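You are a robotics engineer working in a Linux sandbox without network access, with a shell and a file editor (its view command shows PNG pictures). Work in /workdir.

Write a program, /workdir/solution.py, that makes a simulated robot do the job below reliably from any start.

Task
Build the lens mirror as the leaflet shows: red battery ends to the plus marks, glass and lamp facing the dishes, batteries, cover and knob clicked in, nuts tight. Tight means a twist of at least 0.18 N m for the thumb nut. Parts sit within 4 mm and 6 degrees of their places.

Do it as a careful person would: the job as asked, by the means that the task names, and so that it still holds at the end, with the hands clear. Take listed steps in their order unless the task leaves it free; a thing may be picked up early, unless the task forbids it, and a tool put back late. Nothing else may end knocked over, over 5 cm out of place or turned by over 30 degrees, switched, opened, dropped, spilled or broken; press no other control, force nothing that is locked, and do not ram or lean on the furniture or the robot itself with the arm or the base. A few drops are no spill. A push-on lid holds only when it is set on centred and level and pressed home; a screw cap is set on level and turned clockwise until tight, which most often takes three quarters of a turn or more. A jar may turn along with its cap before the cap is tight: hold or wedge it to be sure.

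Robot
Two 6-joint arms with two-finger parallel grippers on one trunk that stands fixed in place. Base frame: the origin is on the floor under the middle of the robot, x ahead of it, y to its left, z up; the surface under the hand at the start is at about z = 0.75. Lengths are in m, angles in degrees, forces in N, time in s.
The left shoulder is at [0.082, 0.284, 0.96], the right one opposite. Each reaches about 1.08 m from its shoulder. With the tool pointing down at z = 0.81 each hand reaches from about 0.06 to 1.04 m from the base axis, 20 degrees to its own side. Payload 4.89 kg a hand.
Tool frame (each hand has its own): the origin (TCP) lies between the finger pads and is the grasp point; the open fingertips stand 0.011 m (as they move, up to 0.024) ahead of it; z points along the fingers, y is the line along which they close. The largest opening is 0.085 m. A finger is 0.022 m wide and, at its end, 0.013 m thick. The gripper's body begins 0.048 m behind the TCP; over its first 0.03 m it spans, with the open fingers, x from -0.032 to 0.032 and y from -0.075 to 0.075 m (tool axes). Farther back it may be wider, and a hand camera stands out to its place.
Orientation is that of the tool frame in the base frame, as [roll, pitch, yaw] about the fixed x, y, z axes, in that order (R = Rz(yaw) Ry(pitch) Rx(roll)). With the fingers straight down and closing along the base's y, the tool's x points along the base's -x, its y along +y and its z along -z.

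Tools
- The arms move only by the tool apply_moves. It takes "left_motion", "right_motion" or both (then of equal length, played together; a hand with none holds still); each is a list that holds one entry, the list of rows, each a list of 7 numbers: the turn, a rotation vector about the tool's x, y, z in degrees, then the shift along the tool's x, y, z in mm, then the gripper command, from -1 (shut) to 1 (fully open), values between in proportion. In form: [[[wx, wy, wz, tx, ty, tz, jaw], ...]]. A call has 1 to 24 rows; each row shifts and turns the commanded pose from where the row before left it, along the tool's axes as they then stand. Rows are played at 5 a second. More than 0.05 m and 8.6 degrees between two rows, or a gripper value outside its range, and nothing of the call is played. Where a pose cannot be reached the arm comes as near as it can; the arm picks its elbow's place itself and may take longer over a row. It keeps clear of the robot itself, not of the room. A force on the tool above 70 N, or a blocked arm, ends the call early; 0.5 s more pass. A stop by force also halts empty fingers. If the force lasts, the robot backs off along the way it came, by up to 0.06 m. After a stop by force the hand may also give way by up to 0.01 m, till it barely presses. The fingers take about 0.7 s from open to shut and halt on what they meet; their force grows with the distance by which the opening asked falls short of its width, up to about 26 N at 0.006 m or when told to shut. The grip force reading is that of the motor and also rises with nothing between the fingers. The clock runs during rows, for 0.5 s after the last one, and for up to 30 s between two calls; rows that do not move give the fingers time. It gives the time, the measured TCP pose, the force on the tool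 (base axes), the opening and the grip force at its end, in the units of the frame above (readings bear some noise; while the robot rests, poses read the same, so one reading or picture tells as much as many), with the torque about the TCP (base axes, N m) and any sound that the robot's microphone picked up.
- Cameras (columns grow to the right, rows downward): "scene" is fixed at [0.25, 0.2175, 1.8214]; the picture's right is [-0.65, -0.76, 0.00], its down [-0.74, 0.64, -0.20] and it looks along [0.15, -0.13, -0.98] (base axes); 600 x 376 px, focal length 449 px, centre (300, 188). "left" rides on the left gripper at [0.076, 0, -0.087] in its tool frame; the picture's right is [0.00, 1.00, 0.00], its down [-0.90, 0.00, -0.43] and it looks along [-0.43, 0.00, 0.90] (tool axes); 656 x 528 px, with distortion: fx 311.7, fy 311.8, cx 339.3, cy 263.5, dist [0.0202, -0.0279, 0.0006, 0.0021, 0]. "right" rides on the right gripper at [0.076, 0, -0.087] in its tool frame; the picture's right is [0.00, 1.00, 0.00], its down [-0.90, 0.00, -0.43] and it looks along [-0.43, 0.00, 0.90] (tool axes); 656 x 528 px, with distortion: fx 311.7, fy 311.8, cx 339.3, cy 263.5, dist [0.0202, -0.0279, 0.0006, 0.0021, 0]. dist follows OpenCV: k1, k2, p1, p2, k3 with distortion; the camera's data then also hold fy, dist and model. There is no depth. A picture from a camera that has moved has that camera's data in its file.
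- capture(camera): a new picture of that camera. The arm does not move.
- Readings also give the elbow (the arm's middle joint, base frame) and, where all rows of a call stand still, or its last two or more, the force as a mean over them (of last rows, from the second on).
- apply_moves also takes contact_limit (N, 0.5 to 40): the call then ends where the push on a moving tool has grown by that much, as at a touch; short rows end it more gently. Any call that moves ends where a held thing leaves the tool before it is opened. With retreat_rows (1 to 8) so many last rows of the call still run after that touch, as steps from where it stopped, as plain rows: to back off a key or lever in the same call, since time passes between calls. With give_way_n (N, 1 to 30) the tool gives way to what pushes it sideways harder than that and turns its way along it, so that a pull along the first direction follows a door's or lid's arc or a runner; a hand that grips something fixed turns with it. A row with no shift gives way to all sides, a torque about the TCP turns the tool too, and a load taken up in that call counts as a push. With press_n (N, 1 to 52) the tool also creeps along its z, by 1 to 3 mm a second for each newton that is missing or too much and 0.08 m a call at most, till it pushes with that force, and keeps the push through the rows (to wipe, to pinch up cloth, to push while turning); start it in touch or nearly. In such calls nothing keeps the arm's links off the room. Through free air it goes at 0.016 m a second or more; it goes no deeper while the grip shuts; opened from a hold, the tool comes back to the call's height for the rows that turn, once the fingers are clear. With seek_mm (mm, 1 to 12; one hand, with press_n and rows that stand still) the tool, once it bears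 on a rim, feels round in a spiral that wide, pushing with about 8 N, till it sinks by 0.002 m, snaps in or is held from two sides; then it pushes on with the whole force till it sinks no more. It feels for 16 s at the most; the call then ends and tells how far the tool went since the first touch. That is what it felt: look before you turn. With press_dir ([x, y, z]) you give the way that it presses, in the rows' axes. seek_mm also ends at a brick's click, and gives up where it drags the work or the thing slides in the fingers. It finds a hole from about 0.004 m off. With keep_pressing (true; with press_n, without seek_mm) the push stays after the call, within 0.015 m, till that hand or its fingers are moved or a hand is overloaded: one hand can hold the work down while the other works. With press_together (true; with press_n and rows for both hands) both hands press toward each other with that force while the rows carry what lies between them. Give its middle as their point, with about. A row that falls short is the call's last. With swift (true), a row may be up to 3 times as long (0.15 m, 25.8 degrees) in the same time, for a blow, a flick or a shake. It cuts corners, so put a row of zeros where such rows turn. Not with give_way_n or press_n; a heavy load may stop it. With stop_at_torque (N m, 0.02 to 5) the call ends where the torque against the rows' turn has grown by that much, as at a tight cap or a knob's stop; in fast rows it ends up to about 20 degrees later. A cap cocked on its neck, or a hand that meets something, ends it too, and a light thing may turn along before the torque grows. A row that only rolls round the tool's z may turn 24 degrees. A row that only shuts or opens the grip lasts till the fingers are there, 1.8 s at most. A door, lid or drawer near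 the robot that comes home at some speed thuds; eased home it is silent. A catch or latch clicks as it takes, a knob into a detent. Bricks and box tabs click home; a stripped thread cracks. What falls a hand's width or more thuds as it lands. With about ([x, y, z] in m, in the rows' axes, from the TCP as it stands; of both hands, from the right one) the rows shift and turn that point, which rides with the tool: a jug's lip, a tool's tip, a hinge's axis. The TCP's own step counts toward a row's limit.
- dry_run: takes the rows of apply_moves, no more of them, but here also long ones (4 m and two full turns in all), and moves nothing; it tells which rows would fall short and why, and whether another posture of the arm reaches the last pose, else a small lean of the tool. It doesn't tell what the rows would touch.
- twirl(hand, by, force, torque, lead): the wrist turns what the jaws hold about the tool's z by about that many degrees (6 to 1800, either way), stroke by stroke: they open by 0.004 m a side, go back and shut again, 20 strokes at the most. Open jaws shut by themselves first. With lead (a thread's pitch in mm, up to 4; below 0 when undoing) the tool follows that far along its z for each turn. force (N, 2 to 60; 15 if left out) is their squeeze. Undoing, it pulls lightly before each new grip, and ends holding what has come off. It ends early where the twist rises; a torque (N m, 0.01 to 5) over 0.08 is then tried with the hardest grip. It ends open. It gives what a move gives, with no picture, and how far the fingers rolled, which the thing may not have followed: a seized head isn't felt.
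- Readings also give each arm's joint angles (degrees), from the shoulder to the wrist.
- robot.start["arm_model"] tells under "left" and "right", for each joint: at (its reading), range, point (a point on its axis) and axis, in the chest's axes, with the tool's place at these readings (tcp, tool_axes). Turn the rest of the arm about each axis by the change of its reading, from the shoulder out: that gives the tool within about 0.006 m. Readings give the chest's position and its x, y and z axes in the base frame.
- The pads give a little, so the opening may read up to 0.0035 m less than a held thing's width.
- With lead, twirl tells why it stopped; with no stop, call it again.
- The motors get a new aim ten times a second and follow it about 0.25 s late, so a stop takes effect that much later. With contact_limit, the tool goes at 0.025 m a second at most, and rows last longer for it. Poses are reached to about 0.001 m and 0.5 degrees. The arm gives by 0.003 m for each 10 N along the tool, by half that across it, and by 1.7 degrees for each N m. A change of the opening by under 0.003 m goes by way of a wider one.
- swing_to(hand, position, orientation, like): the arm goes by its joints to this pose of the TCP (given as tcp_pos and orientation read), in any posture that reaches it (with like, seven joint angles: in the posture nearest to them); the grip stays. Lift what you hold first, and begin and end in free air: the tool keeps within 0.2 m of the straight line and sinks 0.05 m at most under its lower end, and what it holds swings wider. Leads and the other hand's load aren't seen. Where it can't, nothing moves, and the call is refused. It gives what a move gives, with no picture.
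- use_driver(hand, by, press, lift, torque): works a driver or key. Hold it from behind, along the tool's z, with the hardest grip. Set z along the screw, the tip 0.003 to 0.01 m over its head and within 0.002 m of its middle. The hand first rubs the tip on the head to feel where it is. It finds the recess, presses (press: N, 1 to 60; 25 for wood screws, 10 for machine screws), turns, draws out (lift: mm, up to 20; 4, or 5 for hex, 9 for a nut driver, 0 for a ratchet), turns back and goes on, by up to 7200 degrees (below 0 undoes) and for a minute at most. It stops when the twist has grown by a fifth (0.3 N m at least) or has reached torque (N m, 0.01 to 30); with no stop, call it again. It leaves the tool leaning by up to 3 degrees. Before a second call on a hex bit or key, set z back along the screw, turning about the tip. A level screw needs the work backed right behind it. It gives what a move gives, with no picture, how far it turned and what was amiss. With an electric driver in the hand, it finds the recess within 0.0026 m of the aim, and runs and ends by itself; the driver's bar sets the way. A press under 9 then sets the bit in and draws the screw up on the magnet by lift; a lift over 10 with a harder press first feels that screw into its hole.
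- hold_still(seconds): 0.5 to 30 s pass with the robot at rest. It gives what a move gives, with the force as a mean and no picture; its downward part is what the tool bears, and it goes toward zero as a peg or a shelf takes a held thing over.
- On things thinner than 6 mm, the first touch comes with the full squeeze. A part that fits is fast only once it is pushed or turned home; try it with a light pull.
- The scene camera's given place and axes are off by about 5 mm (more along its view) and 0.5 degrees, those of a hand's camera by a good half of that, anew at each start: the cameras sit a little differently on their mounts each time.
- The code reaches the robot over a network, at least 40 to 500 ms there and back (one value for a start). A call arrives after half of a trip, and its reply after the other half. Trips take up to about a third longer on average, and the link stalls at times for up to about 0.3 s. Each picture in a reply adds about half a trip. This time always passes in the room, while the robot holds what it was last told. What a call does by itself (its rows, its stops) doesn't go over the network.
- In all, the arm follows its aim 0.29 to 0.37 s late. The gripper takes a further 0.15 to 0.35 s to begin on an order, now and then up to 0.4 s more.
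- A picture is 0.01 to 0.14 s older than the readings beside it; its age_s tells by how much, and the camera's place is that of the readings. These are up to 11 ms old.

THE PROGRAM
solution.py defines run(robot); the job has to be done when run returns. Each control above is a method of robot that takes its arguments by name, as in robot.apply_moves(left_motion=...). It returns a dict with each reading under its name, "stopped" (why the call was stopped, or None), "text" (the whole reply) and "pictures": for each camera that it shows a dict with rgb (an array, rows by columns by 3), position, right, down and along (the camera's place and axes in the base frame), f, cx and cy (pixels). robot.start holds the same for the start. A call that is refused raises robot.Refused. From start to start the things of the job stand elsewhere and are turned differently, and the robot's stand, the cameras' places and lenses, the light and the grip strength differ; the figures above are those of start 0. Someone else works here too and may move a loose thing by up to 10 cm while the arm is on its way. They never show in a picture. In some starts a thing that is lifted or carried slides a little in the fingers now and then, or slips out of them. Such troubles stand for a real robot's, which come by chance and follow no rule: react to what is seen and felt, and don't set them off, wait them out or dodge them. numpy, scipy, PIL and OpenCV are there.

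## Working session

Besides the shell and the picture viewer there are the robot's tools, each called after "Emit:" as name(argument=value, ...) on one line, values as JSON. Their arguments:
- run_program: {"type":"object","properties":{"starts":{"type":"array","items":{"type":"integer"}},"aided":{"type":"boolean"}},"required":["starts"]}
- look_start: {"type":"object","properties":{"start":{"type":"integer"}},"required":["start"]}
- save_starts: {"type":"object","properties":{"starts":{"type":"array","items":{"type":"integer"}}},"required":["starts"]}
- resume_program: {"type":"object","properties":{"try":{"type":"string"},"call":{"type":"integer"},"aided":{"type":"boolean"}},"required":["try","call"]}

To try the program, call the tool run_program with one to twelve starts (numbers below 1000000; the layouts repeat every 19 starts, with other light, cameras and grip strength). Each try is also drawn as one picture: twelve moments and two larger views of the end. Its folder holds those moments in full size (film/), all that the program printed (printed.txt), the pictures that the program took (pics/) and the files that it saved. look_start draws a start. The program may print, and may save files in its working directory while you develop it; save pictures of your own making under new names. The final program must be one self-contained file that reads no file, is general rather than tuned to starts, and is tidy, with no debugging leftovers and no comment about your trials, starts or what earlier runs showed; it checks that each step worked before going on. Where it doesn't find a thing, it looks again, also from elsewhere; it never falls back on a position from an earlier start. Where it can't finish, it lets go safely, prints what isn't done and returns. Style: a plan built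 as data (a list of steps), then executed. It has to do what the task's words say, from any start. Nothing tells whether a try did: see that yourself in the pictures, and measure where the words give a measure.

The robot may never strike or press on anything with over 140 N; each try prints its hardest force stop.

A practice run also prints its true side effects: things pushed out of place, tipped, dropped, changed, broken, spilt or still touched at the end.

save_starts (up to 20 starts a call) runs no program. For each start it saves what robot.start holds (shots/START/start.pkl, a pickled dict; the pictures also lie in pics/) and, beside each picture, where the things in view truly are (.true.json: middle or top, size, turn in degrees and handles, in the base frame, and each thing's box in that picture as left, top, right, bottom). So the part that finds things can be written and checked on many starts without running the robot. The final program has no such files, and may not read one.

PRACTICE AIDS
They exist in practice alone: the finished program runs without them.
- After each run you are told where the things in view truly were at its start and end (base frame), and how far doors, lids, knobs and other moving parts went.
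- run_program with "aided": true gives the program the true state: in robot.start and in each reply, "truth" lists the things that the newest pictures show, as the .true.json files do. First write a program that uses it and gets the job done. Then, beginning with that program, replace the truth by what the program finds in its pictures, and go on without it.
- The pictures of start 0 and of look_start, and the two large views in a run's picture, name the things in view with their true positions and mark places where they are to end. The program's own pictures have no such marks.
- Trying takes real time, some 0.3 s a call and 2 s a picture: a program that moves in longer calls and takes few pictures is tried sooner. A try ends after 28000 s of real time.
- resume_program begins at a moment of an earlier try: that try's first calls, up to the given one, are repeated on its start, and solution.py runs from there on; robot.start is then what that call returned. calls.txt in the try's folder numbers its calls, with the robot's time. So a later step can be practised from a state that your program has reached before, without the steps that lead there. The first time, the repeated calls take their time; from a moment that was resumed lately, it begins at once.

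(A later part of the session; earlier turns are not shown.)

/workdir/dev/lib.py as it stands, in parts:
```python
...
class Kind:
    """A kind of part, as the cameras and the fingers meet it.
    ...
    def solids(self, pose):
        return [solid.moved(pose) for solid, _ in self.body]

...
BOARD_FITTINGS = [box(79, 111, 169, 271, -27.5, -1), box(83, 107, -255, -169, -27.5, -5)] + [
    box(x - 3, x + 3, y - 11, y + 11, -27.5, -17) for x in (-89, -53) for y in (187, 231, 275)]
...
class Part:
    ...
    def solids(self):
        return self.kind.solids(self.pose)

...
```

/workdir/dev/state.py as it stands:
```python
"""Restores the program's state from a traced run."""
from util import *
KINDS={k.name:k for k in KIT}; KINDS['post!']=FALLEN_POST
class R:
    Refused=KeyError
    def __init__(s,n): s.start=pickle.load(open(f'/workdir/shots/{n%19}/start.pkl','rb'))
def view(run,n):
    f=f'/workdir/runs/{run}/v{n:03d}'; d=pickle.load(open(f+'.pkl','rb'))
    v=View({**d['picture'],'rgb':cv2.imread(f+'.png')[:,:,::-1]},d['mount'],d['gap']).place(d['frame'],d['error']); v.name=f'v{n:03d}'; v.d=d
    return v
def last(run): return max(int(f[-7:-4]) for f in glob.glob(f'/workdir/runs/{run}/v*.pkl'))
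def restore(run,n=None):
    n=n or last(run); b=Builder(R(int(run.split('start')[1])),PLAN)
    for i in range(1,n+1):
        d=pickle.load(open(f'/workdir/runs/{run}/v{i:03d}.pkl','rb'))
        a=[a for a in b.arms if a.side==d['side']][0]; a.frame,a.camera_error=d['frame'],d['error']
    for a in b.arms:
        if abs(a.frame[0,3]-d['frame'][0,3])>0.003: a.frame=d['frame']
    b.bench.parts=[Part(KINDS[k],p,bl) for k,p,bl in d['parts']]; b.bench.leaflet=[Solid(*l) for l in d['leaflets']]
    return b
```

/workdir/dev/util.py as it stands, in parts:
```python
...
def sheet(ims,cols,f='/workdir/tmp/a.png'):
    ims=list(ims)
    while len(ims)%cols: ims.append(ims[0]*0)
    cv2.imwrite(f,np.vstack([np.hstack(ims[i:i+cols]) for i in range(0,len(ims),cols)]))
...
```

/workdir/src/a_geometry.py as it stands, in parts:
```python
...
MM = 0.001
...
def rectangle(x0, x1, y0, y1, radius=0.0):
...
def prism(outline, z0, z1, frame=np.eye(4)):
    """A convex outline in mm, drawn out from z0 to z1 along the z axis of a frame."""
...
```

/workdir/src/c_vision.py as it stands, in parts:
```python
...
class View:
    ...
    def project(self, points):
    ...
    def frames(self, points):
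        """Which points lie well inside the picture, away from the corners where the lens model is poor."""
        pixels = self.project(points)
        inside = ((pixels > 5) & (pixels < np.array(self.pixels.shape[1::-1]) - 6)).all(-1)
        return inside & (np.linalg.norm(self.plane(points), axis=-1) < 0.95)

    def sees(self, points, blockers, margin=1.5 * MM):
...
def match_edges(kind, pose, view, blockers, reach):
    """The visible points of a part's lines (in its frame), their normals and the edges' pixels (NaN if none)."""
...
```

```bash
cd /workdir; grep -h "twirl" runs/014_start{3,11,15}/trace.txt | grep stopped | sed 's/.*fingers rolled/rolled/' | cut -c1-250; for s in 3 11 15; do echo == $s; awk '/twirl.*stopped/{p=1} /WRUNG/{p=0; print ""} p && /apply 3/ && /gap 0.02/{for(i=1;i<=NF;i++) if($i=="tz") printf "%s ", $(i+1)}' runs/014_start$s/trace.txt; done; head -5 runs/014_start3/calls.txt | cut -c1-300; grep -c . runs/014_start3/calls.txt
```

```text
rolled: 38.0', 'strokes: 2', 'stopped: the twist at the wrist rose to the torque asked for']
rolled: 7.0', 'strokes: 2', 'stopped: the twist at the wrist rose to the torque asked for']
rolled: 8.0', 'strokes: 2', 'stopped: the twist at the wrist rose to the torque asked for']
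rolled: 26.0', 'strokes: 2', 'stopped: the twist at the wrist rose to the torque asked for']
rolled: 7.0', 'strokes: 2', 'stopped: the twist at the wrist rose to the torque asked for']
rolled: 8.0', 'strokes: 2', 'stopped: the twist at the wrist rose to the torque asked for']
== 3
0.26 0.22 0.22 0.17 0.15 0.15 0.16 0.09 0.13 0.2 0.25 0.28 0.26 0.18 0.16 0.17 0.15 0.17 0.07 0.11 
0.24 0.25 0.18 0.17 0.17 0.12 0.15 0.1 0.02 0.12 0.17 0.15 0.23 0.2 0.16 0.16 0.12 0.13 0.1 0.04 
== 11
0.24 0.32 0.3 0.29 
0.24 0.23 0.27 0.28 0.22 0.23 0.23 0.2 0.18 0.17 0.15 0.12 0.19 0.26 0.26 0.28 0.2 0.26 0.22 0.2 
== 15
0.27 0.25 0.29 0.29 0.23 0.21 0.14 0.23 0.32 0.31 0.37 
0.29 0.29 0.37 
1 2.0 s apply_moves
2 4.0 s apply_moves
3 4.5 s dry_run
4 7.0 s apply_moves
5 7.5 s dry_run
819
```

```bash
cd /workdir; sed -n 50,100p runs/014_start0/trace.txt | grep -v "pic v" | cut -c1-230; echo; sed -n 172,192p runs/014_start16/trace.txt | grep -v "pic v" | cut -c1-230; echo;  sed -n 330,375p runs/014_start16/trace.txt | grep -v "pic v" | cut -c1-230
```

```text
[64 114]      green dish [-127.5,-3.0,-20.9] [0.9,-13.5,-3.0] est-true [-0.1, 0.4, 0.5] tilt 14 yaw 116.0
[64 114]      battery [-111.9,87.1,-20.5] [0.0,0.2,160.7] est-true [1.5, 0.5, -0.0] tilt 11 yaw 71.0
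[64 114]      battery [94.4,-25.1,-20.4] [0.0,-0.5,-81.0] est-true [0.8, 1.3, 0.1] tilt 11 yaw -171.0
[64 114]      battery [23.9,369.5,-26.7] [0.0,0.3,-67.8] est-true [0.3, 0.9, -0.2] tilt 0 yaw -158.0
[64 114]      knob [17.1,-230.0,-20.2] [0.2,-2.3,0.9] est-true [0.5, 0.4, -0.1] tilt 0 yaw -171.0
[64 114]      nut [193.3,-1.5,-26.2] [-0.4,1.9,1.3] est-true [0.7, -0.1, 0.0] tilt 0 yaw 40.0
[64 114]      nut [55.1,191.7,-20.3] [-2.4,0.1,2.2] est-true [0.5, 0.1, -0.1] tilt 0 yaw -144.0
[64 114]      cover [-64.9,385.6,-33.2] [-0.9,0.5,137.7] est-true [0.4, -0.1, -0.1] tilt 0 yaw -132.0
[64 114] CAL left [422.5,29.4,783.8] [0.0,0.0,0.0] [-0.3,0.9,-5.3] [0.1,-0.0,-0.0]
[64 114] CAL right [423.4,29.6,783.5] [0.0,0.0,0.0] [1.8,-1.5,0.5] [-0.2,-0.2,-0.2]
[64 114] LEAF [([0.26, -0.293, -0.041], [0.48, 0.217, 0.247])]
[64 114] STEP middle battery
[64 114]  placed []
[65 146]    . l apply 1  [-3.3, 531.2, 315.5] [-179.7, -0.1, -179.8] f [0.1, 0.2, 0.2] tz 0.04 gap 0.026 
[67 151]    . r apply 17  [-2.4, -588.8, 316.9] [-179.9, -0.2, -179.8] f [-0.1, -0.3, 0.3] tz 0.0 gap 0.0853 
[69 157]    . l apply 21  [-113.1, 88.0, 43.6] [179.9, 0.0, 160.7] f [0.0, 0.0, 0.0] tz 0.0 gap 0.026 
[69 157]  GRASP left True part [-111.9,87.1,-20.5] [0.0,0.2,160.7] hold [0.0,-0.0,20.6] [180.0,0.0,-0.0] 0.026000000000000002 3.5
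[70 157]   FIT battery ['v019'] 2 [96] [91] 0.95 [-112.1,87.4,-20.2] [0.0,0.2,160.8] moved [-0.2,0.2,0.3] [0.0,0.0,0.1] est-true [1.3, 0.8, 0.3] tilt 11 yaw 71.0
[71 159]    . l apply 3  [-111.5, 88.3, 40.0] [-179.9, 0.4, 160.7] f [0.0, 1.2, 0.1] tz -0.02 gap 0.026 
[72 161]    . l apply 3  [-112.4, 87.2, 40.1] [-179.9, 0.4, 160.7] f [0.8, -0.9, 0.4] tz 0.0 gap 0.026 
[73 164]    . l apply 11 {'contact_limit': 6} [-111.2, 86.7, 0.2] [179.9, -0.1, 161.2] f [-0.4, -0.4, -0.9] tz -0.02 gap 0.026 
[74 165]    . l apply 3  [-112.3, 87.1, 0.6] [-179.9, 0.4, 160.7] f [0.7, 0.1, 0.2] tz 0.03 gap 0.026 
[75 167]    . l apply 3  [-112.3, 87.1, 0.5] [-179.9, 0.4, 160.7] f [-0.1, 0.3, 0.3] tz -0.01 gap 0.026 
[76 168]    . l apply 1  [-112.3, 87.1, 0.5] [-179.9, 0.4, 160.7] f [0.2, -0.2, 0.7] tz -0.01 gap 0.0142 
[77 171]    . l apply 7 {'contact_limit': 12} [-112.7, 87.6, 30.3] [-179.9, 0.4, 160.7] f [0.1, 0.6, -0.3] tz 0.03 gap 0.0 ['stopped in row 7 (left hand): the held thing left the tool; the commanded pose is now the measured one']
[78 173]    . l apply 1  [-112.8, 87.6, 30.3] [-179.9, 0.4, 160.7] f [0.1, -1.0, 0.4] tz -0.03 gap 0.0261 
[79 176]    . l apply 10 {'contact_limit': 12} [-113.4, 87.7, 75.2] [-179.9, 0.4, 160.7] f [0.3, 0.5, 0.8] tz -0.01 gap 0.0261 
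[79 176] TROUBLE <run_path>.Trouble: the battery did not come up with the fingers
[79 176] STEP middle battery
[81 178]    . l apply 4  [-145.7, 106.6, 132.8] [-180.0, 0.1, 149.9] f [0.5, 0.0, -0.6] tz -0.01 gap 0.0261 
[82 181]    . l apply 1  [-145.6, 106.5, 132.8] [-180.0, 0.0, 149.9] f [0.4, -0.2, -0.8] tz -0.02 gap 0.0851 
[85 186]    . l apply 18  [-132.1, 53.6, 135.0] [179.8, 0.1, -120.0] f [0.8, 0.1, 0.3] tz 0.03 gap 0.0851 
[88 191]    . l apply 14  [-92.6, 53.4, 133.8] [179.8, 0.0, -59.8] f [0.0, 0.6, 0.7] tz -0.03 gap 0.0851 
[89 191]   FIT post ['v020', 'v021', 'v022'] 2 [0, 0, 7] [0, 0, 6] 0.24 [94.8,184.8,-24.0] [-0.2,-0.1,0.8] moved [-0.4,0.3,-0.0] [-0.1,-0.2,0.0] est-true [-0.0, 0.6, -0.0] tilt 0 yaw -90.0
[89 191]   FIT post ['v020', 'v021', 'v022'] 2 [0, 0, 0] [0, 0, 0] 0.0 [95.3,254.6,-23.9] [-0.1,-0.1,0.4] moved [0.0,0.0,0.0] [-0.0,0.0,-0.0] est-true [0.6, 0.2, 0.1] tilt 0 yaw -90.0
[89 191]   FIT mirror ['v020', 'v021', 'v022'] 2 [0, 0, 0] [0, 0, 0] 0.0 [95.2,-211.8,35.2] [-0.1,-0.3,-0.1] moved [0.0,0.0,0.0] [-0.0,0.0,0.0] est-true [0.6, 0.6, -0.3] tilt 0 yaw -90.0
[89 191]   FIT lamp bar ['v020', 'v021', 'v022'] 2 [0, 0, 0] [0, 0, 0] 0.0 [56.2,-306.1,-21.5] [-0.0,2.9,-179.3] moved [0.0,0.0,0.0] [0.0,0.0,0.0] est-true [0.5, 0.3, -1.0] tilt 0 yaw 91.0
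[89 191]   FIT blue dish ['v020', 'v021', 'v022'] 2 [0, 0, 0] [0, 0, 0] 0.0 [-54.4,-358.8,-25.6] [0.6,-0.6,2.1] moved [0.0,0.0,0.0] [0.0,0.0,-0.0] est-true [1.0, 0.6, -0.2] tilt 0 yaw -101.0
[89 191]   FIT green dish ['v020', 'v021', 'v022'] 2 [85, 123, 118] [60, 123, 92] 0.84 [-127.6,-2.9,-20.8] [0.2,-14.1,-3.1] moved [-0.1,0.0,0.1] [-0.8,-0.5,-0.2] est-true [-0.2, 0.5, 0.6] tilt 14 yaw 116.0
[89 191]   FIT battery ['v020', 'v021', 'v022'] 2 [21, 33, 0] [21, 33, 0] 1.0 [94.2,-25.1,-20.4] [-0.0,-0.2,-81.3] moved [-0.2,0.1,0.1] [0.3,0.0,-0.3] est-true [0.6, 1.3, 0.1] tilt 11 yaw -171.0
[89 191]   FIT battery ['v020', 'v021', 'v022'] 2 [0, 6, 0] [0, 6, 0] 0.24 [24.4,369.8,-26.4] [0.0,0.0,-67.6] moved [0.6,0.3,0.2] [-0.2,-0.1,0.2] est-true [0.8, 1.2, 0.1] tilt 0 yaw -158.0
[89 191]   FIT knob ['v020', 'v021', 'v022'] 2 [0, 0, 0] [0, 0, 0] 0.0 [17.1,-230.0,-20.2] [0.2,-2.3,0.9] moved [0.0,0.0,0.0] [0.0,0.0,-0.0] est-true [0.5, 0.4, -0.1] tilt 0 yaw -171.0
[89 191]   FIT nut ['v020', 'v021', 'v022'] 2 [0, 0, 0] [0, 0, 0] 0.0 [193.3,-1.5,-26.2] [-0.4,1.9,1.3] moved [0.0,0.0,0.0] [-0.0,0.0,0.0] est-true [0.7, -0.1, 0.0] tilt 0 yaw 40.0
[89 191]   FIT nut ['v020', 'v021', 'v022'] 2 [8, 38, 49] [8, 35, 41] 0.88 [55.0,191.7,-20.1] [-2.5,0.0,2.3] moved [-0.2,-0.1,0.2] [-0.1,-0.1,0.0] est-true [0.4, 0.0, 0.1] tilt 0 yaw -144.0
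[89 191]   FIT cover ['v020', 'v021', 'v022'] 2 [0, 0, 0] [0, 0, 0] 0.0 [-64.9,385.6,-33.2] [-0.9,0.5,137.7] moved [0.0,0.0,0.0] [-0.0,0.0,0.0] est-true [0.4, -0.1, -0.1] tilt 0 yaw -132.0
[89 191] STOCK 5 13
[89 191]      post [95.3,184.5,-24.0] [-0.1,0.0,0.8] est-true [0.7, 0.1, -0.0] tilt 0 yaw -90.0

[161 298]   FIT battery ['v027', 'v028'] 2 [82, 67] [79, 60] 0.93 [34.2,21.6,-12.9] [0.0,-0.3,0.4] moved [-0.8,-0.4,-0.4] [0.0,-0.3,0.4] est-true [-0.4, -0.0, -0.4] tilt 56 yaw -90.0
[161 298]   FIT battery ['v027', 'v028'] 2 [60, 67] [55, 51] 0.83 [34.1,21.3,-13.6] [0.0,-0.6,0.5] moved [-0.9,-0.7,-1.1] [0.0,-0.6,0.5] est-true [-0.5, -0.3, -1.1] tilt 56 yaw -90.0
[161 298]   FIT battery ['v027', 'v028'] 2 [82, 67] [78, 58] 0.91 [34.3,21.8,-12.4] [0.0,-0.2,0.3] moved [-0.7,-0.2,0.1] [0.0,-0.2,0.3] est-true [-0.3, 0.2, 0.1] tilt 56 yaw -90.0
[161 298] STEP right battery
[161 298]  placed ['middle battery', 'left battery']
[162 308]    . l apply 1  [46.6, 21.9, 88.2] [-179.9, -0.1, 0.0] f [0.3, 0.8, 0.1] tz 0.01 gap 0.0257 
[164 314]    . l apply 24  [131.6, 290.7, 87.6] [179.9, 24.0, 78.3] f [0.3, 0.4, -0.4] tz 0.0 gap 0.0257 
[165 316]    . l apply 6  [129.6, 290.8, 48.7] [179.8, 24.0, 78.3] f [-0.2, -0.5, 0.3] tz -0.02 gap 0.0257 
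[165 316]  GRASP left True part [129.9,278.7,-20.6] [-0.0,-0.2,78.3] hold [11.3,-0.0,24.5] [180.0,24.0,-0.0] 0.026000000000000002 7.6
[166 316]   FIT battery ['v029'] 2 [93] [91] 0.98 [129.7,278.7,-20.5] [0.0,-0.4,78.2] moved [-0.1,0.1,0.1] [0.2,-0.0,-0.1] est-true [0.1, 0.1, -0.0] tilt 11 yaw -12.0
[167 318]    . l apply 3  [133.1, 288.7, 43.3] [-179.9, 23.6, 78.5] f [-0.1, 0.0, -0.3] tz -0.02 gap 0.0257 
[168 319]    . l apply 3  [132.6, 289.8, 43.7] [-179.9, 23.6, 78.5] f [0.1, 0.2, -0.1] tz -0.04 gap 0.0257 
[169 320]    . l apply 3  [131.5, 289.2, 43.5] [-179.9, 23.6, 78.0] f [-0.4, -0.2, -0.2] tz -0.01 gap 0.0257 
[170 322]    . l apply 3  [132.4, 289.7, 44.5] [-179.9, 23.6, 78.5] f [0.2, 0.4, -0.9] tz -0.01 gap 0.0257 
[171 324]    . l apply 12 {'contact_limit': 6} [132.6, 288.4, 16.0] [-179.8, 23.6, 78.5] f [0.1, -0.3, 0.6] tz -0.02 gap 0.0257 ['stopped in row 11 (left hand): TOUCH']
[172 327]    . l apply 10 {'contact_limit': 12} [133.7, 288.9, 62.0] [-179.9, 23.5, 78.5] f [-0.1, -0.2, 0.0] tz -0.01 gap 0.0257 
[172 327] TROUBLE <run_path>.Trouble: the fingers met something on their way to the battery
[172 327] STEP right battery
[174 331]    . l apply 14  [108.6, 312.7, 132.2] [-179.9, 0.1, 119.7] f [0.0, 0.0, 0.4] tz 0.0 gap 0.0257 
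[175 333]    . l apply 1  [108.6, 312.7, 132.2] [-179.9, 0.1, 119.7] f [0.9, 0.3, -0.2] tz -0.02 gap 0.0853 

[264 504]   FIT battery ['v040', 'v041'] 2 [63, 67] [60, 38] 0.75 [34.5,-22.2,-13.7] [-0.0,-0.9,0.4] moved [-0.5,-0.2,-1.2] [-0.0,-0.9,0.4] est-true [-0.1, 0.2, -1.2] tilt 102 yaw 90.0
[264 504]   FIT battery ['v040', 'v041'] 2 [84, 67] [81, 40] 0.8 [34.1,-21.3,-11.7] [-0.0,0.5,-0.3] moved [-0.9,0.7,0.8] [-0.0,0.5,-0.3] est-true [-0.5, 1.1, 0.8] tilt 102 yaw 90.0
[264 504] STEP battery cover
[264 504]  placed []
[265 507]    . l apply 1  [-105.0, 530.4, 316.9] [179.8, -0.1, -179.9] f [-0.1, -0.2, -0.7] tz 0.05 gap 0.0235 
[267 511]    . r apply 16  [-99.9, -590.3, 319.2] [-179.9, 0.0, -179.8] f [0.1, -0.5, 0.1] tz 0.0 gap 0.085 
[269 516]    . l apply 17  [32.8, 203.6, 49.0] [179.6, 13.2, 174.6] f [0.0, 0.1, 0.2] tz 0.01 gap 0.0235 
[269 516]  GRASP left True part [38.2,203.0,-27.8] [-0.2,1.5,174.4] hold [2.7,-0.0,32.4] [180.0,12.0,-0.0] 0.024 0.5
[270 516]   FIT cover ['v042'] 2 [166] [141] 0.85 [39.4,202.9,-27.0] [-0.0,-0.7,175.3] moved [1.3,-0.0,0.8] [-0.0,2.2,0.9] est-true [0.9, 0.3, 0.1] tilt 0 yaw -95.0
[271 518]    . l apply 5  [37.9, 202.2, 46.1] [180.0, 11.6, 175.2] f [-1.3, 0.7, 0.5] tz 0.02 gap 0.0235 
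[272 519]    . l apply 3  [37.9, 202.2, 46.1] [180.0, 11.6, 175.2] f [-1.2, 0.0, 0.1] tz 0.02 gap 0.0235 
[273 520]    . l apply 3  [38.3, 203.8, 45.2] [-179.8, 11.1, 175.2] f [0.1, 0.0, -0.1] tz -0.02 gap 0.0235 
[274 522]    . l apply 3  [37.5, 203.3, 45.1] [-179.8, 11.1, 175.7] f [0.3, 0.7, 0.0] tz 0.01 gap 0.0235 
[275 525]    . l apply 11 {'contact_limit': 6} [37.3, 203.2, 6.2] [-180.0, 11.5, 175.2] f [0.5, -0.2, 0.2] tz -0.01 gap 0.0235 
[276 526]    . l apply 3  [37.5, 203.4, 6.0] [-180.0, 11.5, 175.7] f [0.4, 0.4, 0.2] tz -0.01 gap 0.0235 
[277 527]    . l apply 3  [36.8, 203.0, 4.9] [179.8, 10.8, 175.1] f [-0.8, -0.3, 0.4] tz 0.0 gap 0.0235 
[278 529]    . l apply 3  [36.7, 202.9, 6.1] [180.0, 11.5, 175.7] f [0.0, 0.5, -0.6] tz -0.04 gap 0.0235 
[279 530]    . l apply 3  [37.6, 203.5, 4.8] [180.0, 11.5, 175.1] f [-0.1, 0.7, 0.1] tz -0.02 gap 0.0235 
[280 532]    . l apply 1  [37.6, 203.5, 4.8] [-180.0, 11.6, 175.2] f [0.1, 0.4, -0.1] tz 0.02 gap 0.0122 
[281 534]    . l apply 7 {'contact_limit': 12} [37.5, 203.3, 34.8] [-180.0, 11.5, 175.2] f [-0.6, 0.0, 0.3] tz -0.01 gap 0.0001 ['stopped in row 7 (left hand): the held thing left the tool; the commanded pose is now the measured o
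[282 535]    . l apply 1  [37.5, 203.3, 34.8] [180.0, 11.5, 175.1] f [0.5, 0.6, -0.4] tz 0.02 gap 0.0242 
[283 538]    . l apply 10 {'contact_limit': 12} [37.6, 203.4, 79.8] [180.0, 11.5, 175.1] f [-0.3, 0.4, 0.0] tz -0.01 gap 0.0242 
[283 538] TROUBLE <run_path>.Trouble: the cover did not come up with the fingers
[283 538] STEP battery cover
[285 540]    . l apply 5  [-0.5, 201.3, 133.1] [-180.0, 0.3, -180.0] f [-0.2, -0.9, 0.0] tz -0.01 gap 0.0242 
[286 542]    . l apply 1  [-0.5, 201.3, 133.0] [-179.9, 0.2, -180.0] f [0.0, -0.9, -0.4] tz 0.02 gap 0.0851 
[289 547]    . l apply 18  [39.7, 139.3, 188.6] [-180.0, 0.2, -90.0] f [-0.6, 0.3, 0.3] tz -0.02 gap 0.0851 
[292 552]    . l apply 20  [25.5, 210.5, 136.9] [179.8, -19.7, -29.7] f [-0.6, 0.0, 0.4] tz 0.01 gap 0.0851 
[293 552]   FIT post ['v043', 'v044', 'v045'] 2 [120, 139, 184] [103, 122, 114] 0.77 [95.0,254.6,-24.1] [-0.1,-0.2,0.1] moved [-0.2,-0.4,0.0] [-0.2,-0.1,0.5] est-true [0.1, 0.2, -0.1] tilt 0 yaw -90.0
[293 552]   FIT post ['v043', 'v044', 'v045'] 2 [79, 144, 98] [78, 118, 59] 0.79 [94.9,184.3,-24.3] [-0.1,-0.1,-1.4] moved [0.3,-0.2,-0.3] [-0.2,-0.2,-0.6] est-true [0.2, -0.0, -0.3] tilt 0 yaw -90.0
[293 552]   FIT mirror ['v043', 'v044', 'v045'] 2 [0, 0, 0] [0, 0, 0] 0.0 [95.4,-212.0,34.6] [0.1,0.1,0.1] moved [0.0,0.0,0.0] [-0.0,0.0,-0.0] est-true [0.8, 0.4, -0.9] tilt 0 yaw -90.0
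[293 552]   FIT lamp bar ['v043', 'v044', 'v045'] 2 [0, 0, 0] [0, 0, 0] 0.0 [19.1,-369.7,-27.1] [0.1,-0.5,75.7] moved [0.0,0.0,0.0] [-0.0,0.0,-0.0] est-true [1.0, 0.9, -0.7] tilt 0 yaw -14.0
[293 552]   FIT blue dish ['v043', 'v044', 'v045'] 2 [0, 0, 0] [0, 0, 0] 0.0 [-161.5,-249.6,-25.7] [0.7,0.6,-1.0] moved [0.0,0.0,0.0] [0.0,0.0,-0.0] est-true [0.9, 0.8, -0.3] tilt 0 yaw 22.0
[293 552]   FIT green dish ['v043', 'v044', 'v045'] 2 [0, 0, 0] [0, 0, 0] 0.0 [163.2,-196.1,-25.3] [-0.3,-0.6,6.8] moved [0.0,0.0,0.0] [0.0,0.0,-0.0] est-true [0.6, 0.3, 0.1] tilt 0 yaw 143.0
[293 552]   FIT knob ['v043', 'v044', 'v045'] 2 [0, 0, 0] [0, 0, 0] 0.0 [54.0,-222.1,-20.5] [2.3,-2.5,1.4] moved [0.0,0.0,0.0] [-0.0,0.0,-0.0] est-true [0.4, 0.3, -0.4] tilt 0 yaw -4.0
[293 552]   FIT nut ['v043', 'v044', 'v045'] 2 [0, 0, 18] [0, 0, 18] 0.72 [-116.3,-9.1,-20.5] [-0.2,-1.4,-0.1] moved [-0.4,-0.1,0.0] [-0.1,-0.0,0.0] est-true [0.1, 0.3, -0.3] tilt 0 yaw 46.0
[293 552]   FIT nut ['v043', 'v044', 'v045'] 2 [26, 50, 40] [26, 48, 40] 0.98 [201.5,78.1,-27.0] [-1.1,1.8,0.7] moved [0.3,0.0,0.0] [0.3,0.2,0.0] est-true [-0.1, -0.5, -0.8] tilt 0 yaw -169.0
[293 552] STOCK 4 13
[293 552]      post [95.0,254.6,-24.1] [-0.1,-0.2,0.1] est-true [0.1, 0.2, -0.1] tilt 0 yaw -90.0
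[293 552]      post [94.9,184.3,-24.3] [-0.1,-0.1,-1.4] est-true [0.2, -0.0, -0.3] tilt 0 yaw -90.0
[293 552]      mirror [95.4,-212.0,34.6] [0.1,0.1,0.1] est-true [0.8, 0.4, -0.9] tilt 0 yaw -90.0
[293 552]      lamp bar [19.1,-369.7,-27.1] [0.1,-0.5,75.7] est-true [1.0, 0.9, -0.7] tilt 0 yaw -14.0
```

```bash
cd /workdir; sed -n 192,262p runs/014_start16/trace.txt | grep -v "pic v\|FIT" | cut -c1-230; grep LEAF runs/014_start16/trace.txt; cd dev; cat > t_z.py <<'EOF'
from state import *
sheet([cv2.imread(f'/workdir/runs/014_start16/v{n:03d}.png') for n in (29,30,31,32)],2)
EOF
python t_z.py
```

```text
[175 333]    . l apply 1  [108.6, 312.7, 132.2] [-179.9, 0.1, 119.7] f [0.9, 0.3, -0.2] tz -0.02 gap 0.0853 
[178 338]    . l apply 18  [208.3, 324.4, 242.8] [-179.9, 0.0, 30.2] f [-0.7, -0.2, 0.0] tz -0.02 gap 0.0853 
[181 344]    . l apply 24  [113.6, 237.1, 196.3] [-179.9, 0.3, -151.2] f [-0.3, -0.1, 0.6] tz -0.02 gap 0.0853 
[182 347]    . l apply 9  [97.6, 223.2, 188.4] [-179.7, 0.0, -120.3] f [0.5, -0.1, 0.6] tz -0.02 gap 0.0853 
[183 347] STOCK 4 13
[183 347]      post [95.2,255.0,-24.1] [0.1,-0.1,-0.4] est-true [0.4, 0.3, -0.1] tilt 0 yaw -90.0
[183 347]      post [95.1,184.7,-24.4] [-0.1,-0.0,-0.6] est-true [0.4, 0.3, -0.4] tilt 0 yaw -90.0
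[183 347]      mirror [95.4,-212.0,34.6] [0.1,0.1,0.1] est-true [0.8, 0.4, -0.9] tilt 0 yaw -90.0
[183 347]      lamp bar [19.1,-369.7,-27.1] [0.1,-0.5,75.7] est-true [1.0, 0.9, -0.7] tilt 0 yaw -14.0
[183 347]      blue dish [-161.5,-249.6,-25.7] [0.7,0.6,-1.0] est-true [0.9, 0.8, -0.3] tilt 0 yaw 22.0
[183 347]      green dish [163.2,-196.1,-25.3] [-0.3,-0.6,6.8] est-true [0.6, 0.3, 0.1] tilt 0 yaw 143.0
[183 347]      knob [54.0,-222.1,-20.5] [2.3,-2.5,1.4] est-true [0.4, 0.3, -0.4] tilt 0 yaw -4.0
[183 347]      nut [-115.9,-9.0,-20.6] [-0.1,-1.4,-0.2] est-true [0.5, 0.4, -0.4] tilt 0 yaw 46.0
[183 347]      nut [201.5,78.1,-26.9] [-1.6,1.7,0.6] est-true [-0.1, -0.5, -0.7] tilt 0 yaw -169.0
[183 347]      cover [38.9,202.6,-27.6] [-0.6,1.2,175.2] est-true [0.1, -0.1, -0.5] tilt 0 yaw -95.0
[183 347]      battery [129.6,278.4,-21.3] [0.0,0.7,78.1] est-true [0.0, -0.2, -0.8] tilt 11 yaw -12.0
[183 347]  placed ['middle battery', 'left battery']
[184 361]    . l apply 1  [97.6, 223.1, 188.4] [-179.7, 0.0, -120.3] f [-0.4, -0.2, -0.7] tz -0.01 gap 0.0255 
[186 366]    . l apply 20  [132.7, 298.1, 47.5] [179.7, -36.5, -101.6] f [0.0, 0.2, -0.4] tz -0.01 gap 0.0255 
[186 366]  GRASP left True part [129.6,278.4,-21.3] [0.0,0.7,78.1] hold [19.7,0.0,23.9] [180.0,-36.0,180.0] 0.026000000000000002 7.7
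[188 368]    . l apply 3  [133.8, 298.7, 42.4] [179.7, -36.5, -101.6] f [-0.4, 0.6, 0.2] tz -0.01 gap 0.0255 
[189 369]    . l apply 3  [133.5, 298.7, 42.3] [-179.5, -36.6, -102.0] f [0.7, -0.7, 0.7] tz 0.0 gap 0.0255 
[190 370]    . l apply 3  [133.6, 298.7, 43.2] [-179.5, -36.6, -102.0] f [0.0, -0.2, 0.3] tz 0.0 gap 0.0255 
[191 372]    . l apply 3  [132.8, 298.3, 42.6] [179.6, -36.5, -101.5] f [-0.4, -0.3, 0.8] tz 0.02 gap 0.0255 
[192 375]    . l apply 11 {'contact_limit': 6} [135.7, 298.5, 2.3] [-179.9, -36.2, -102.3] f [-0.1, -0.3, -0.3] tz -0.01 gap 0.0255 
[193 376]    . l apply 3  [132.8, 297.5, 3.0] [-179.6, -36.6, -102.0] f [-0.3, -0.2, 0.1] tz 0.01 gap 0.0255 
[194 378]    . l apply 3  [133.2, 298.4, 3.0] [179.5, -36.5, -101.5] f [0.5, 0.7, 0.4] tz 0.01 gap 0.0255 
[195 379]    . l apply 3  [133.2, 298.6, 3.0] [-179.6, -36.6, -102.0] f [0.1, 0.1, -0.1] tz 0.0 gap 0.0255 
[196 380]    . l apply 3  [133.5, 297.6, 2.9] [179.5, -36.5, -101.5] f [0.7, 0.6, -0.3] tz -0.02 gap 0.0255 
[197 382]    . l apply 1  [134.1, 298.0, 3.2] [179.5, -36.5, -101.5] f [0.4, 0.0, 1.3] tz 0.01 gap 0.0138 
[198 384]    . l apply 7 {'contact_limit': 12} [133.5, 298.0, 32.3] [179.5, -36.5, -101.5] f [0.2, -0.4, 0.5] tz 0.01 gap 0.0138 
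[198 384]  LIFTED battery
[200 388]    . l apply 24  [239.2, 110.1, 84.2] [179.7, -35.9, -138.8] f [-0.1, -0.5, 0.3] tz -0.02 top 52 gap 0.0 ['stopped in row 15 (left hand): the held thing left the tool; the commanded pose is now the measured one']
[200 388] TROUBLE <run_path>.Trouble: the left hand was stopped on its way (stopped in row 15 (left hand): the held thing left the tool; the commanded pose is now the measured one)
[201 390]    . l apply 1  [240.0, 111.4, 84.1] [179.8, -35.9, -138.7] f [-0.4, 0.2, -0.5] tz -0.02 gap 0.019 
[202 392]    . l apply 7 {'contact_limit': 12} [240.0, 111.5, 113.8] [179.8, -35.9, -138.7] f [0.3, -0.7, 0.3] tz -0.03 gap 0.019 
[202 392] STEP right battery
[204 395]    . l apply 8  [190.5, 78.3, 128.4] [179.9, 0.1, -149.8] f [0.1, -0.7, -0.1] tz 0.01 gap 0.019 
[205 397]    . l apply 1  [190.5, 78.3, 128.4] [179.9, 0.1, -149.8] f [-0.4, -0.2, -1.0] tz -0.02 gap 0.0853 
[208 402]    . l apply 18  [244.6, 63.0, 127.4] [179.8, 0.0, -60.1] f [0.4, 0.6, -0.7] tz -0.01 gap 0.0853 
[211 408]    . l apply 24  [206.1, 130.9, 127.7] [179.9, 0.3, 122.6] f [0.0, -1.3, 0.5] tz -0.01 gap 0.0853 
[212 410]    . l apply 5  [205.2, 132.3, 127.5] [179.9, 0.3, 120.0] f [0.0, -0.8, -0.4] tz 0.01 gap 0.0853 
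[213 410] STOCK 4 13
[64 98] LEAF [([0.246, -0.134, -0.041], [0.473, 0.364, 0.247])]
```

View /workdir/tmp/a.png

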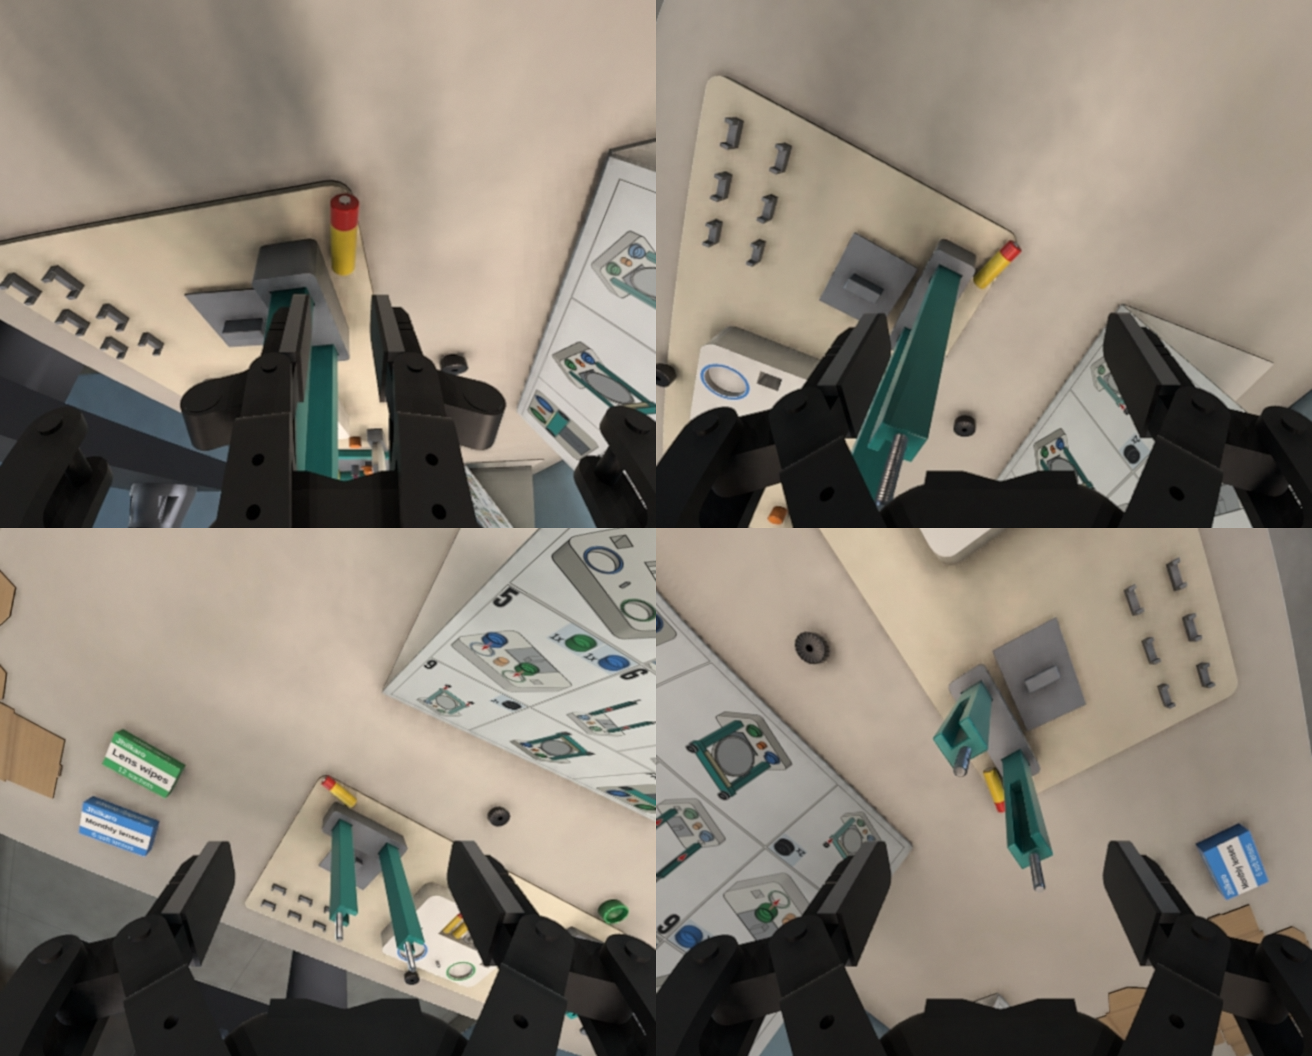

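```bash
cd /workdir/dev; cat > t_z.py <<'EOF'
from state import *
def overlay(v,solids,centre,size=110,out=640):
    c=v.project(np.array(centre)*MM); k=out/(2*size); M=np.array([[k,0,out/2-k*c[0]],[0,k,out/2-k*c[1]]])
    im=cv2.warpAffine(v.pixels,M,(out,out),flags=cv2.INTER_CUBIC)[:,:,::-1].copy()
    for s in solids:
        lo,hi=np.split(s.corners,2)
        for ring in (lo,hi):
            p=v.project(np.vstack([np.linspace(a,b,8) for a,b in zip(ring,np.roll(ring,-1,0))]))
            cv2.polylines(im,[np.round(np.c_[p,np.ones(len(p))]@M.T).astype(np.int32)],True,(255,0,255),1)
    return im
if __name__=='__main__':
    sheet([overlay(view('014_start16',n),BOARD_FITTINGS[:1],(95,240,-10),s) for n,s in ((29,110),(30,90),(31,70),(32,90))],2)
EOF
python t_z.py
```

```text
(no output)
```

View /workdir/tmp/a.png

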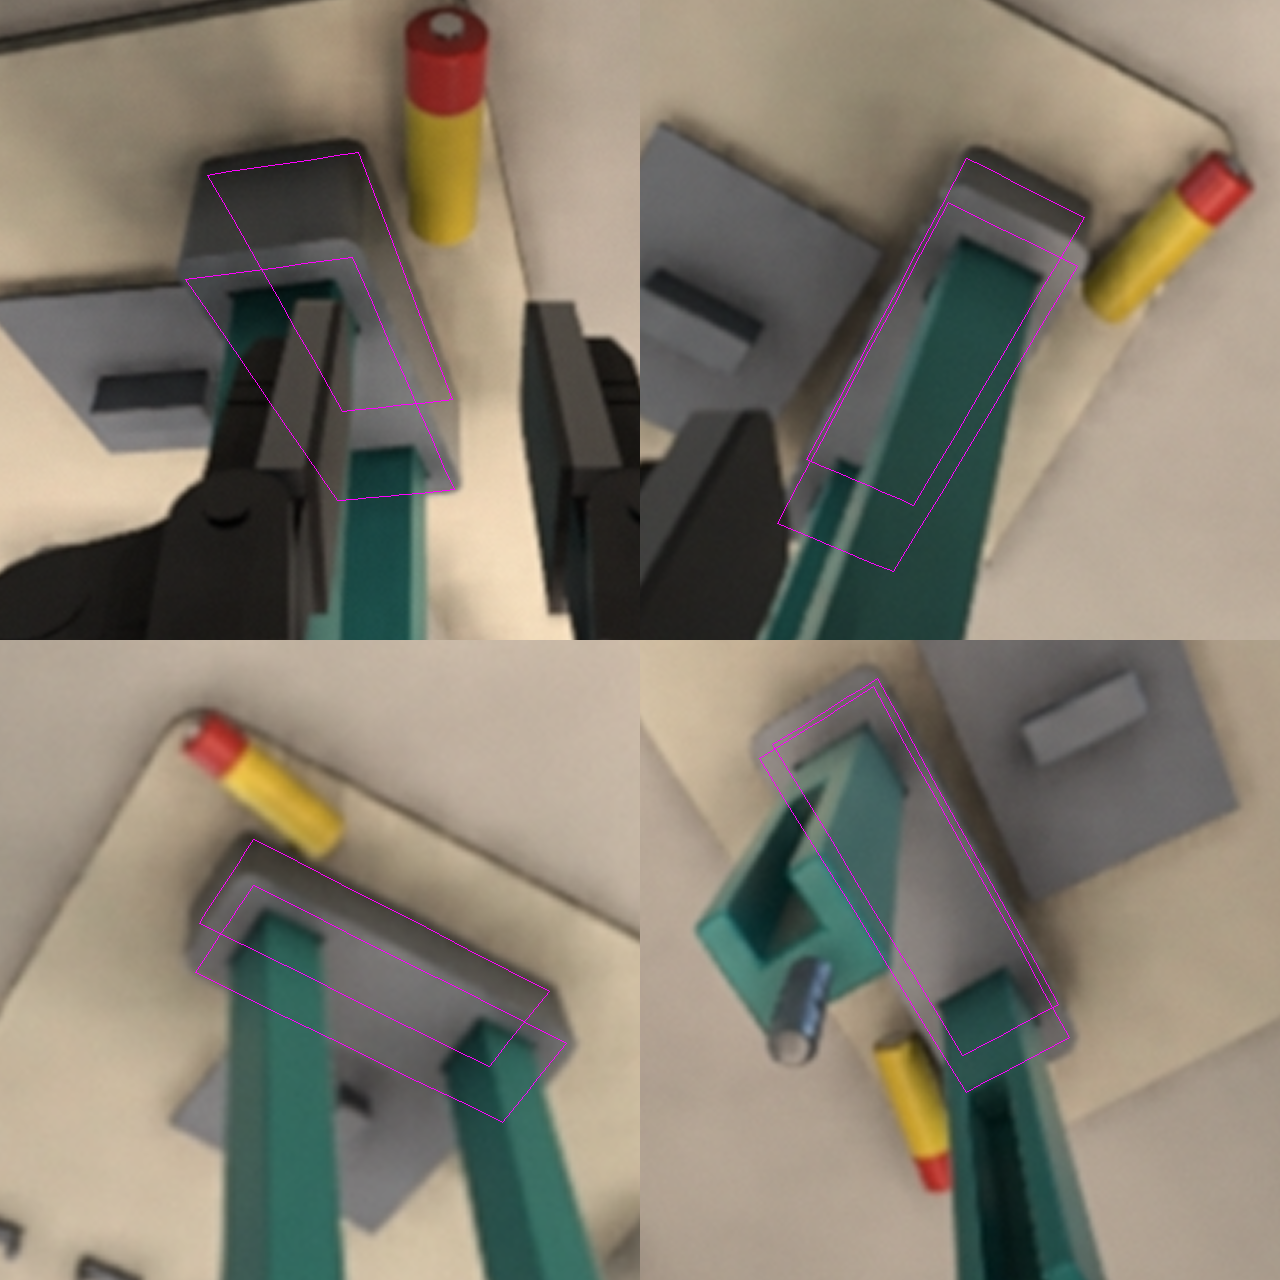

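```bash
cd /workdir/dev; cat > t_rack.py <<'EOF'
from state import *
from t_z import overlay
V=[view('014_start16',n) for n in (29,30,31,32,33,42,43,44,45)]
b=restore('014_start16',29); bl=[s for p in b.bench.parts for s in p.solids()]
def solve(make,x0,V,bl):
    x=np.array(x0,float)
    for reach in (6,4,2.5,2):
        k=Kind('r',[(make(x),'dark')]); M=[match_edges(k,np.eye(4),v,bl,reach) for v in V]
        def res(p):
            s=make(p); out=[]
            for v,(sm,n,e) in zip(V,M):
                ok=np.isfinite(e[:,0])
                if ok.any():
                    hull=cv2.convexHull(v.project(s.corners).astype(np.float32))
                    out+=[cv2.pointPolygonTest(hull,tuple(map(float,q)),True) for q in e[ok]]
            return np.array(out)
        x=least_squares(res,x,loss='cauchy',f_scale=0.7,diff_step=None,jac=lambda p:np.stack([(res(p+d)-res(p-d))/0.2 for d in 0.1*np.eye(len(p))],1)).x
    print(x.round(1),np.median(np.abs(res(x))),len(res(x))); return x
mk=lambda p:prism(rectangle(p[0],p[1],p[2],p[3],4),-27.5,p[4])
x=solve(mk,(77,113,165,275,-1),V,bl)
ims=[overlay(v,[mk(x)],(95,240,-10),90,420) for v in V[:3]]
run='014_start11'; W=[]
for n in range(60,last(run)+1):
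    v=view(run,n)
    if v.frames(BOARD_FITTINGS[1].corners).all() and v.d['step'] in('lamp bar','right nut','left nut','review') and v.sees(BOARD_FITTINGS[1].corners,[]).all(): W.append(v)
print([v.name for v in W])
y=solve(mk,(83,107,-255,-169,-5),W,[])
ims+=[overlay(v,[mk(y)],(95,-212,-10),70,420) for v in W[:6]]
sheet(ims,3)
EOF
python t_rack.py
```

```text
[ 77.  113.1 163.8 275.6  -2.4] 0.29024406675536996 518
['v092', 'v095', 'v097', 'v099', 'v100', 'v121', 'v122']
[  81.6  107.7 -260.1 -164.3  -10.1] 0.2093454991300151 628
```

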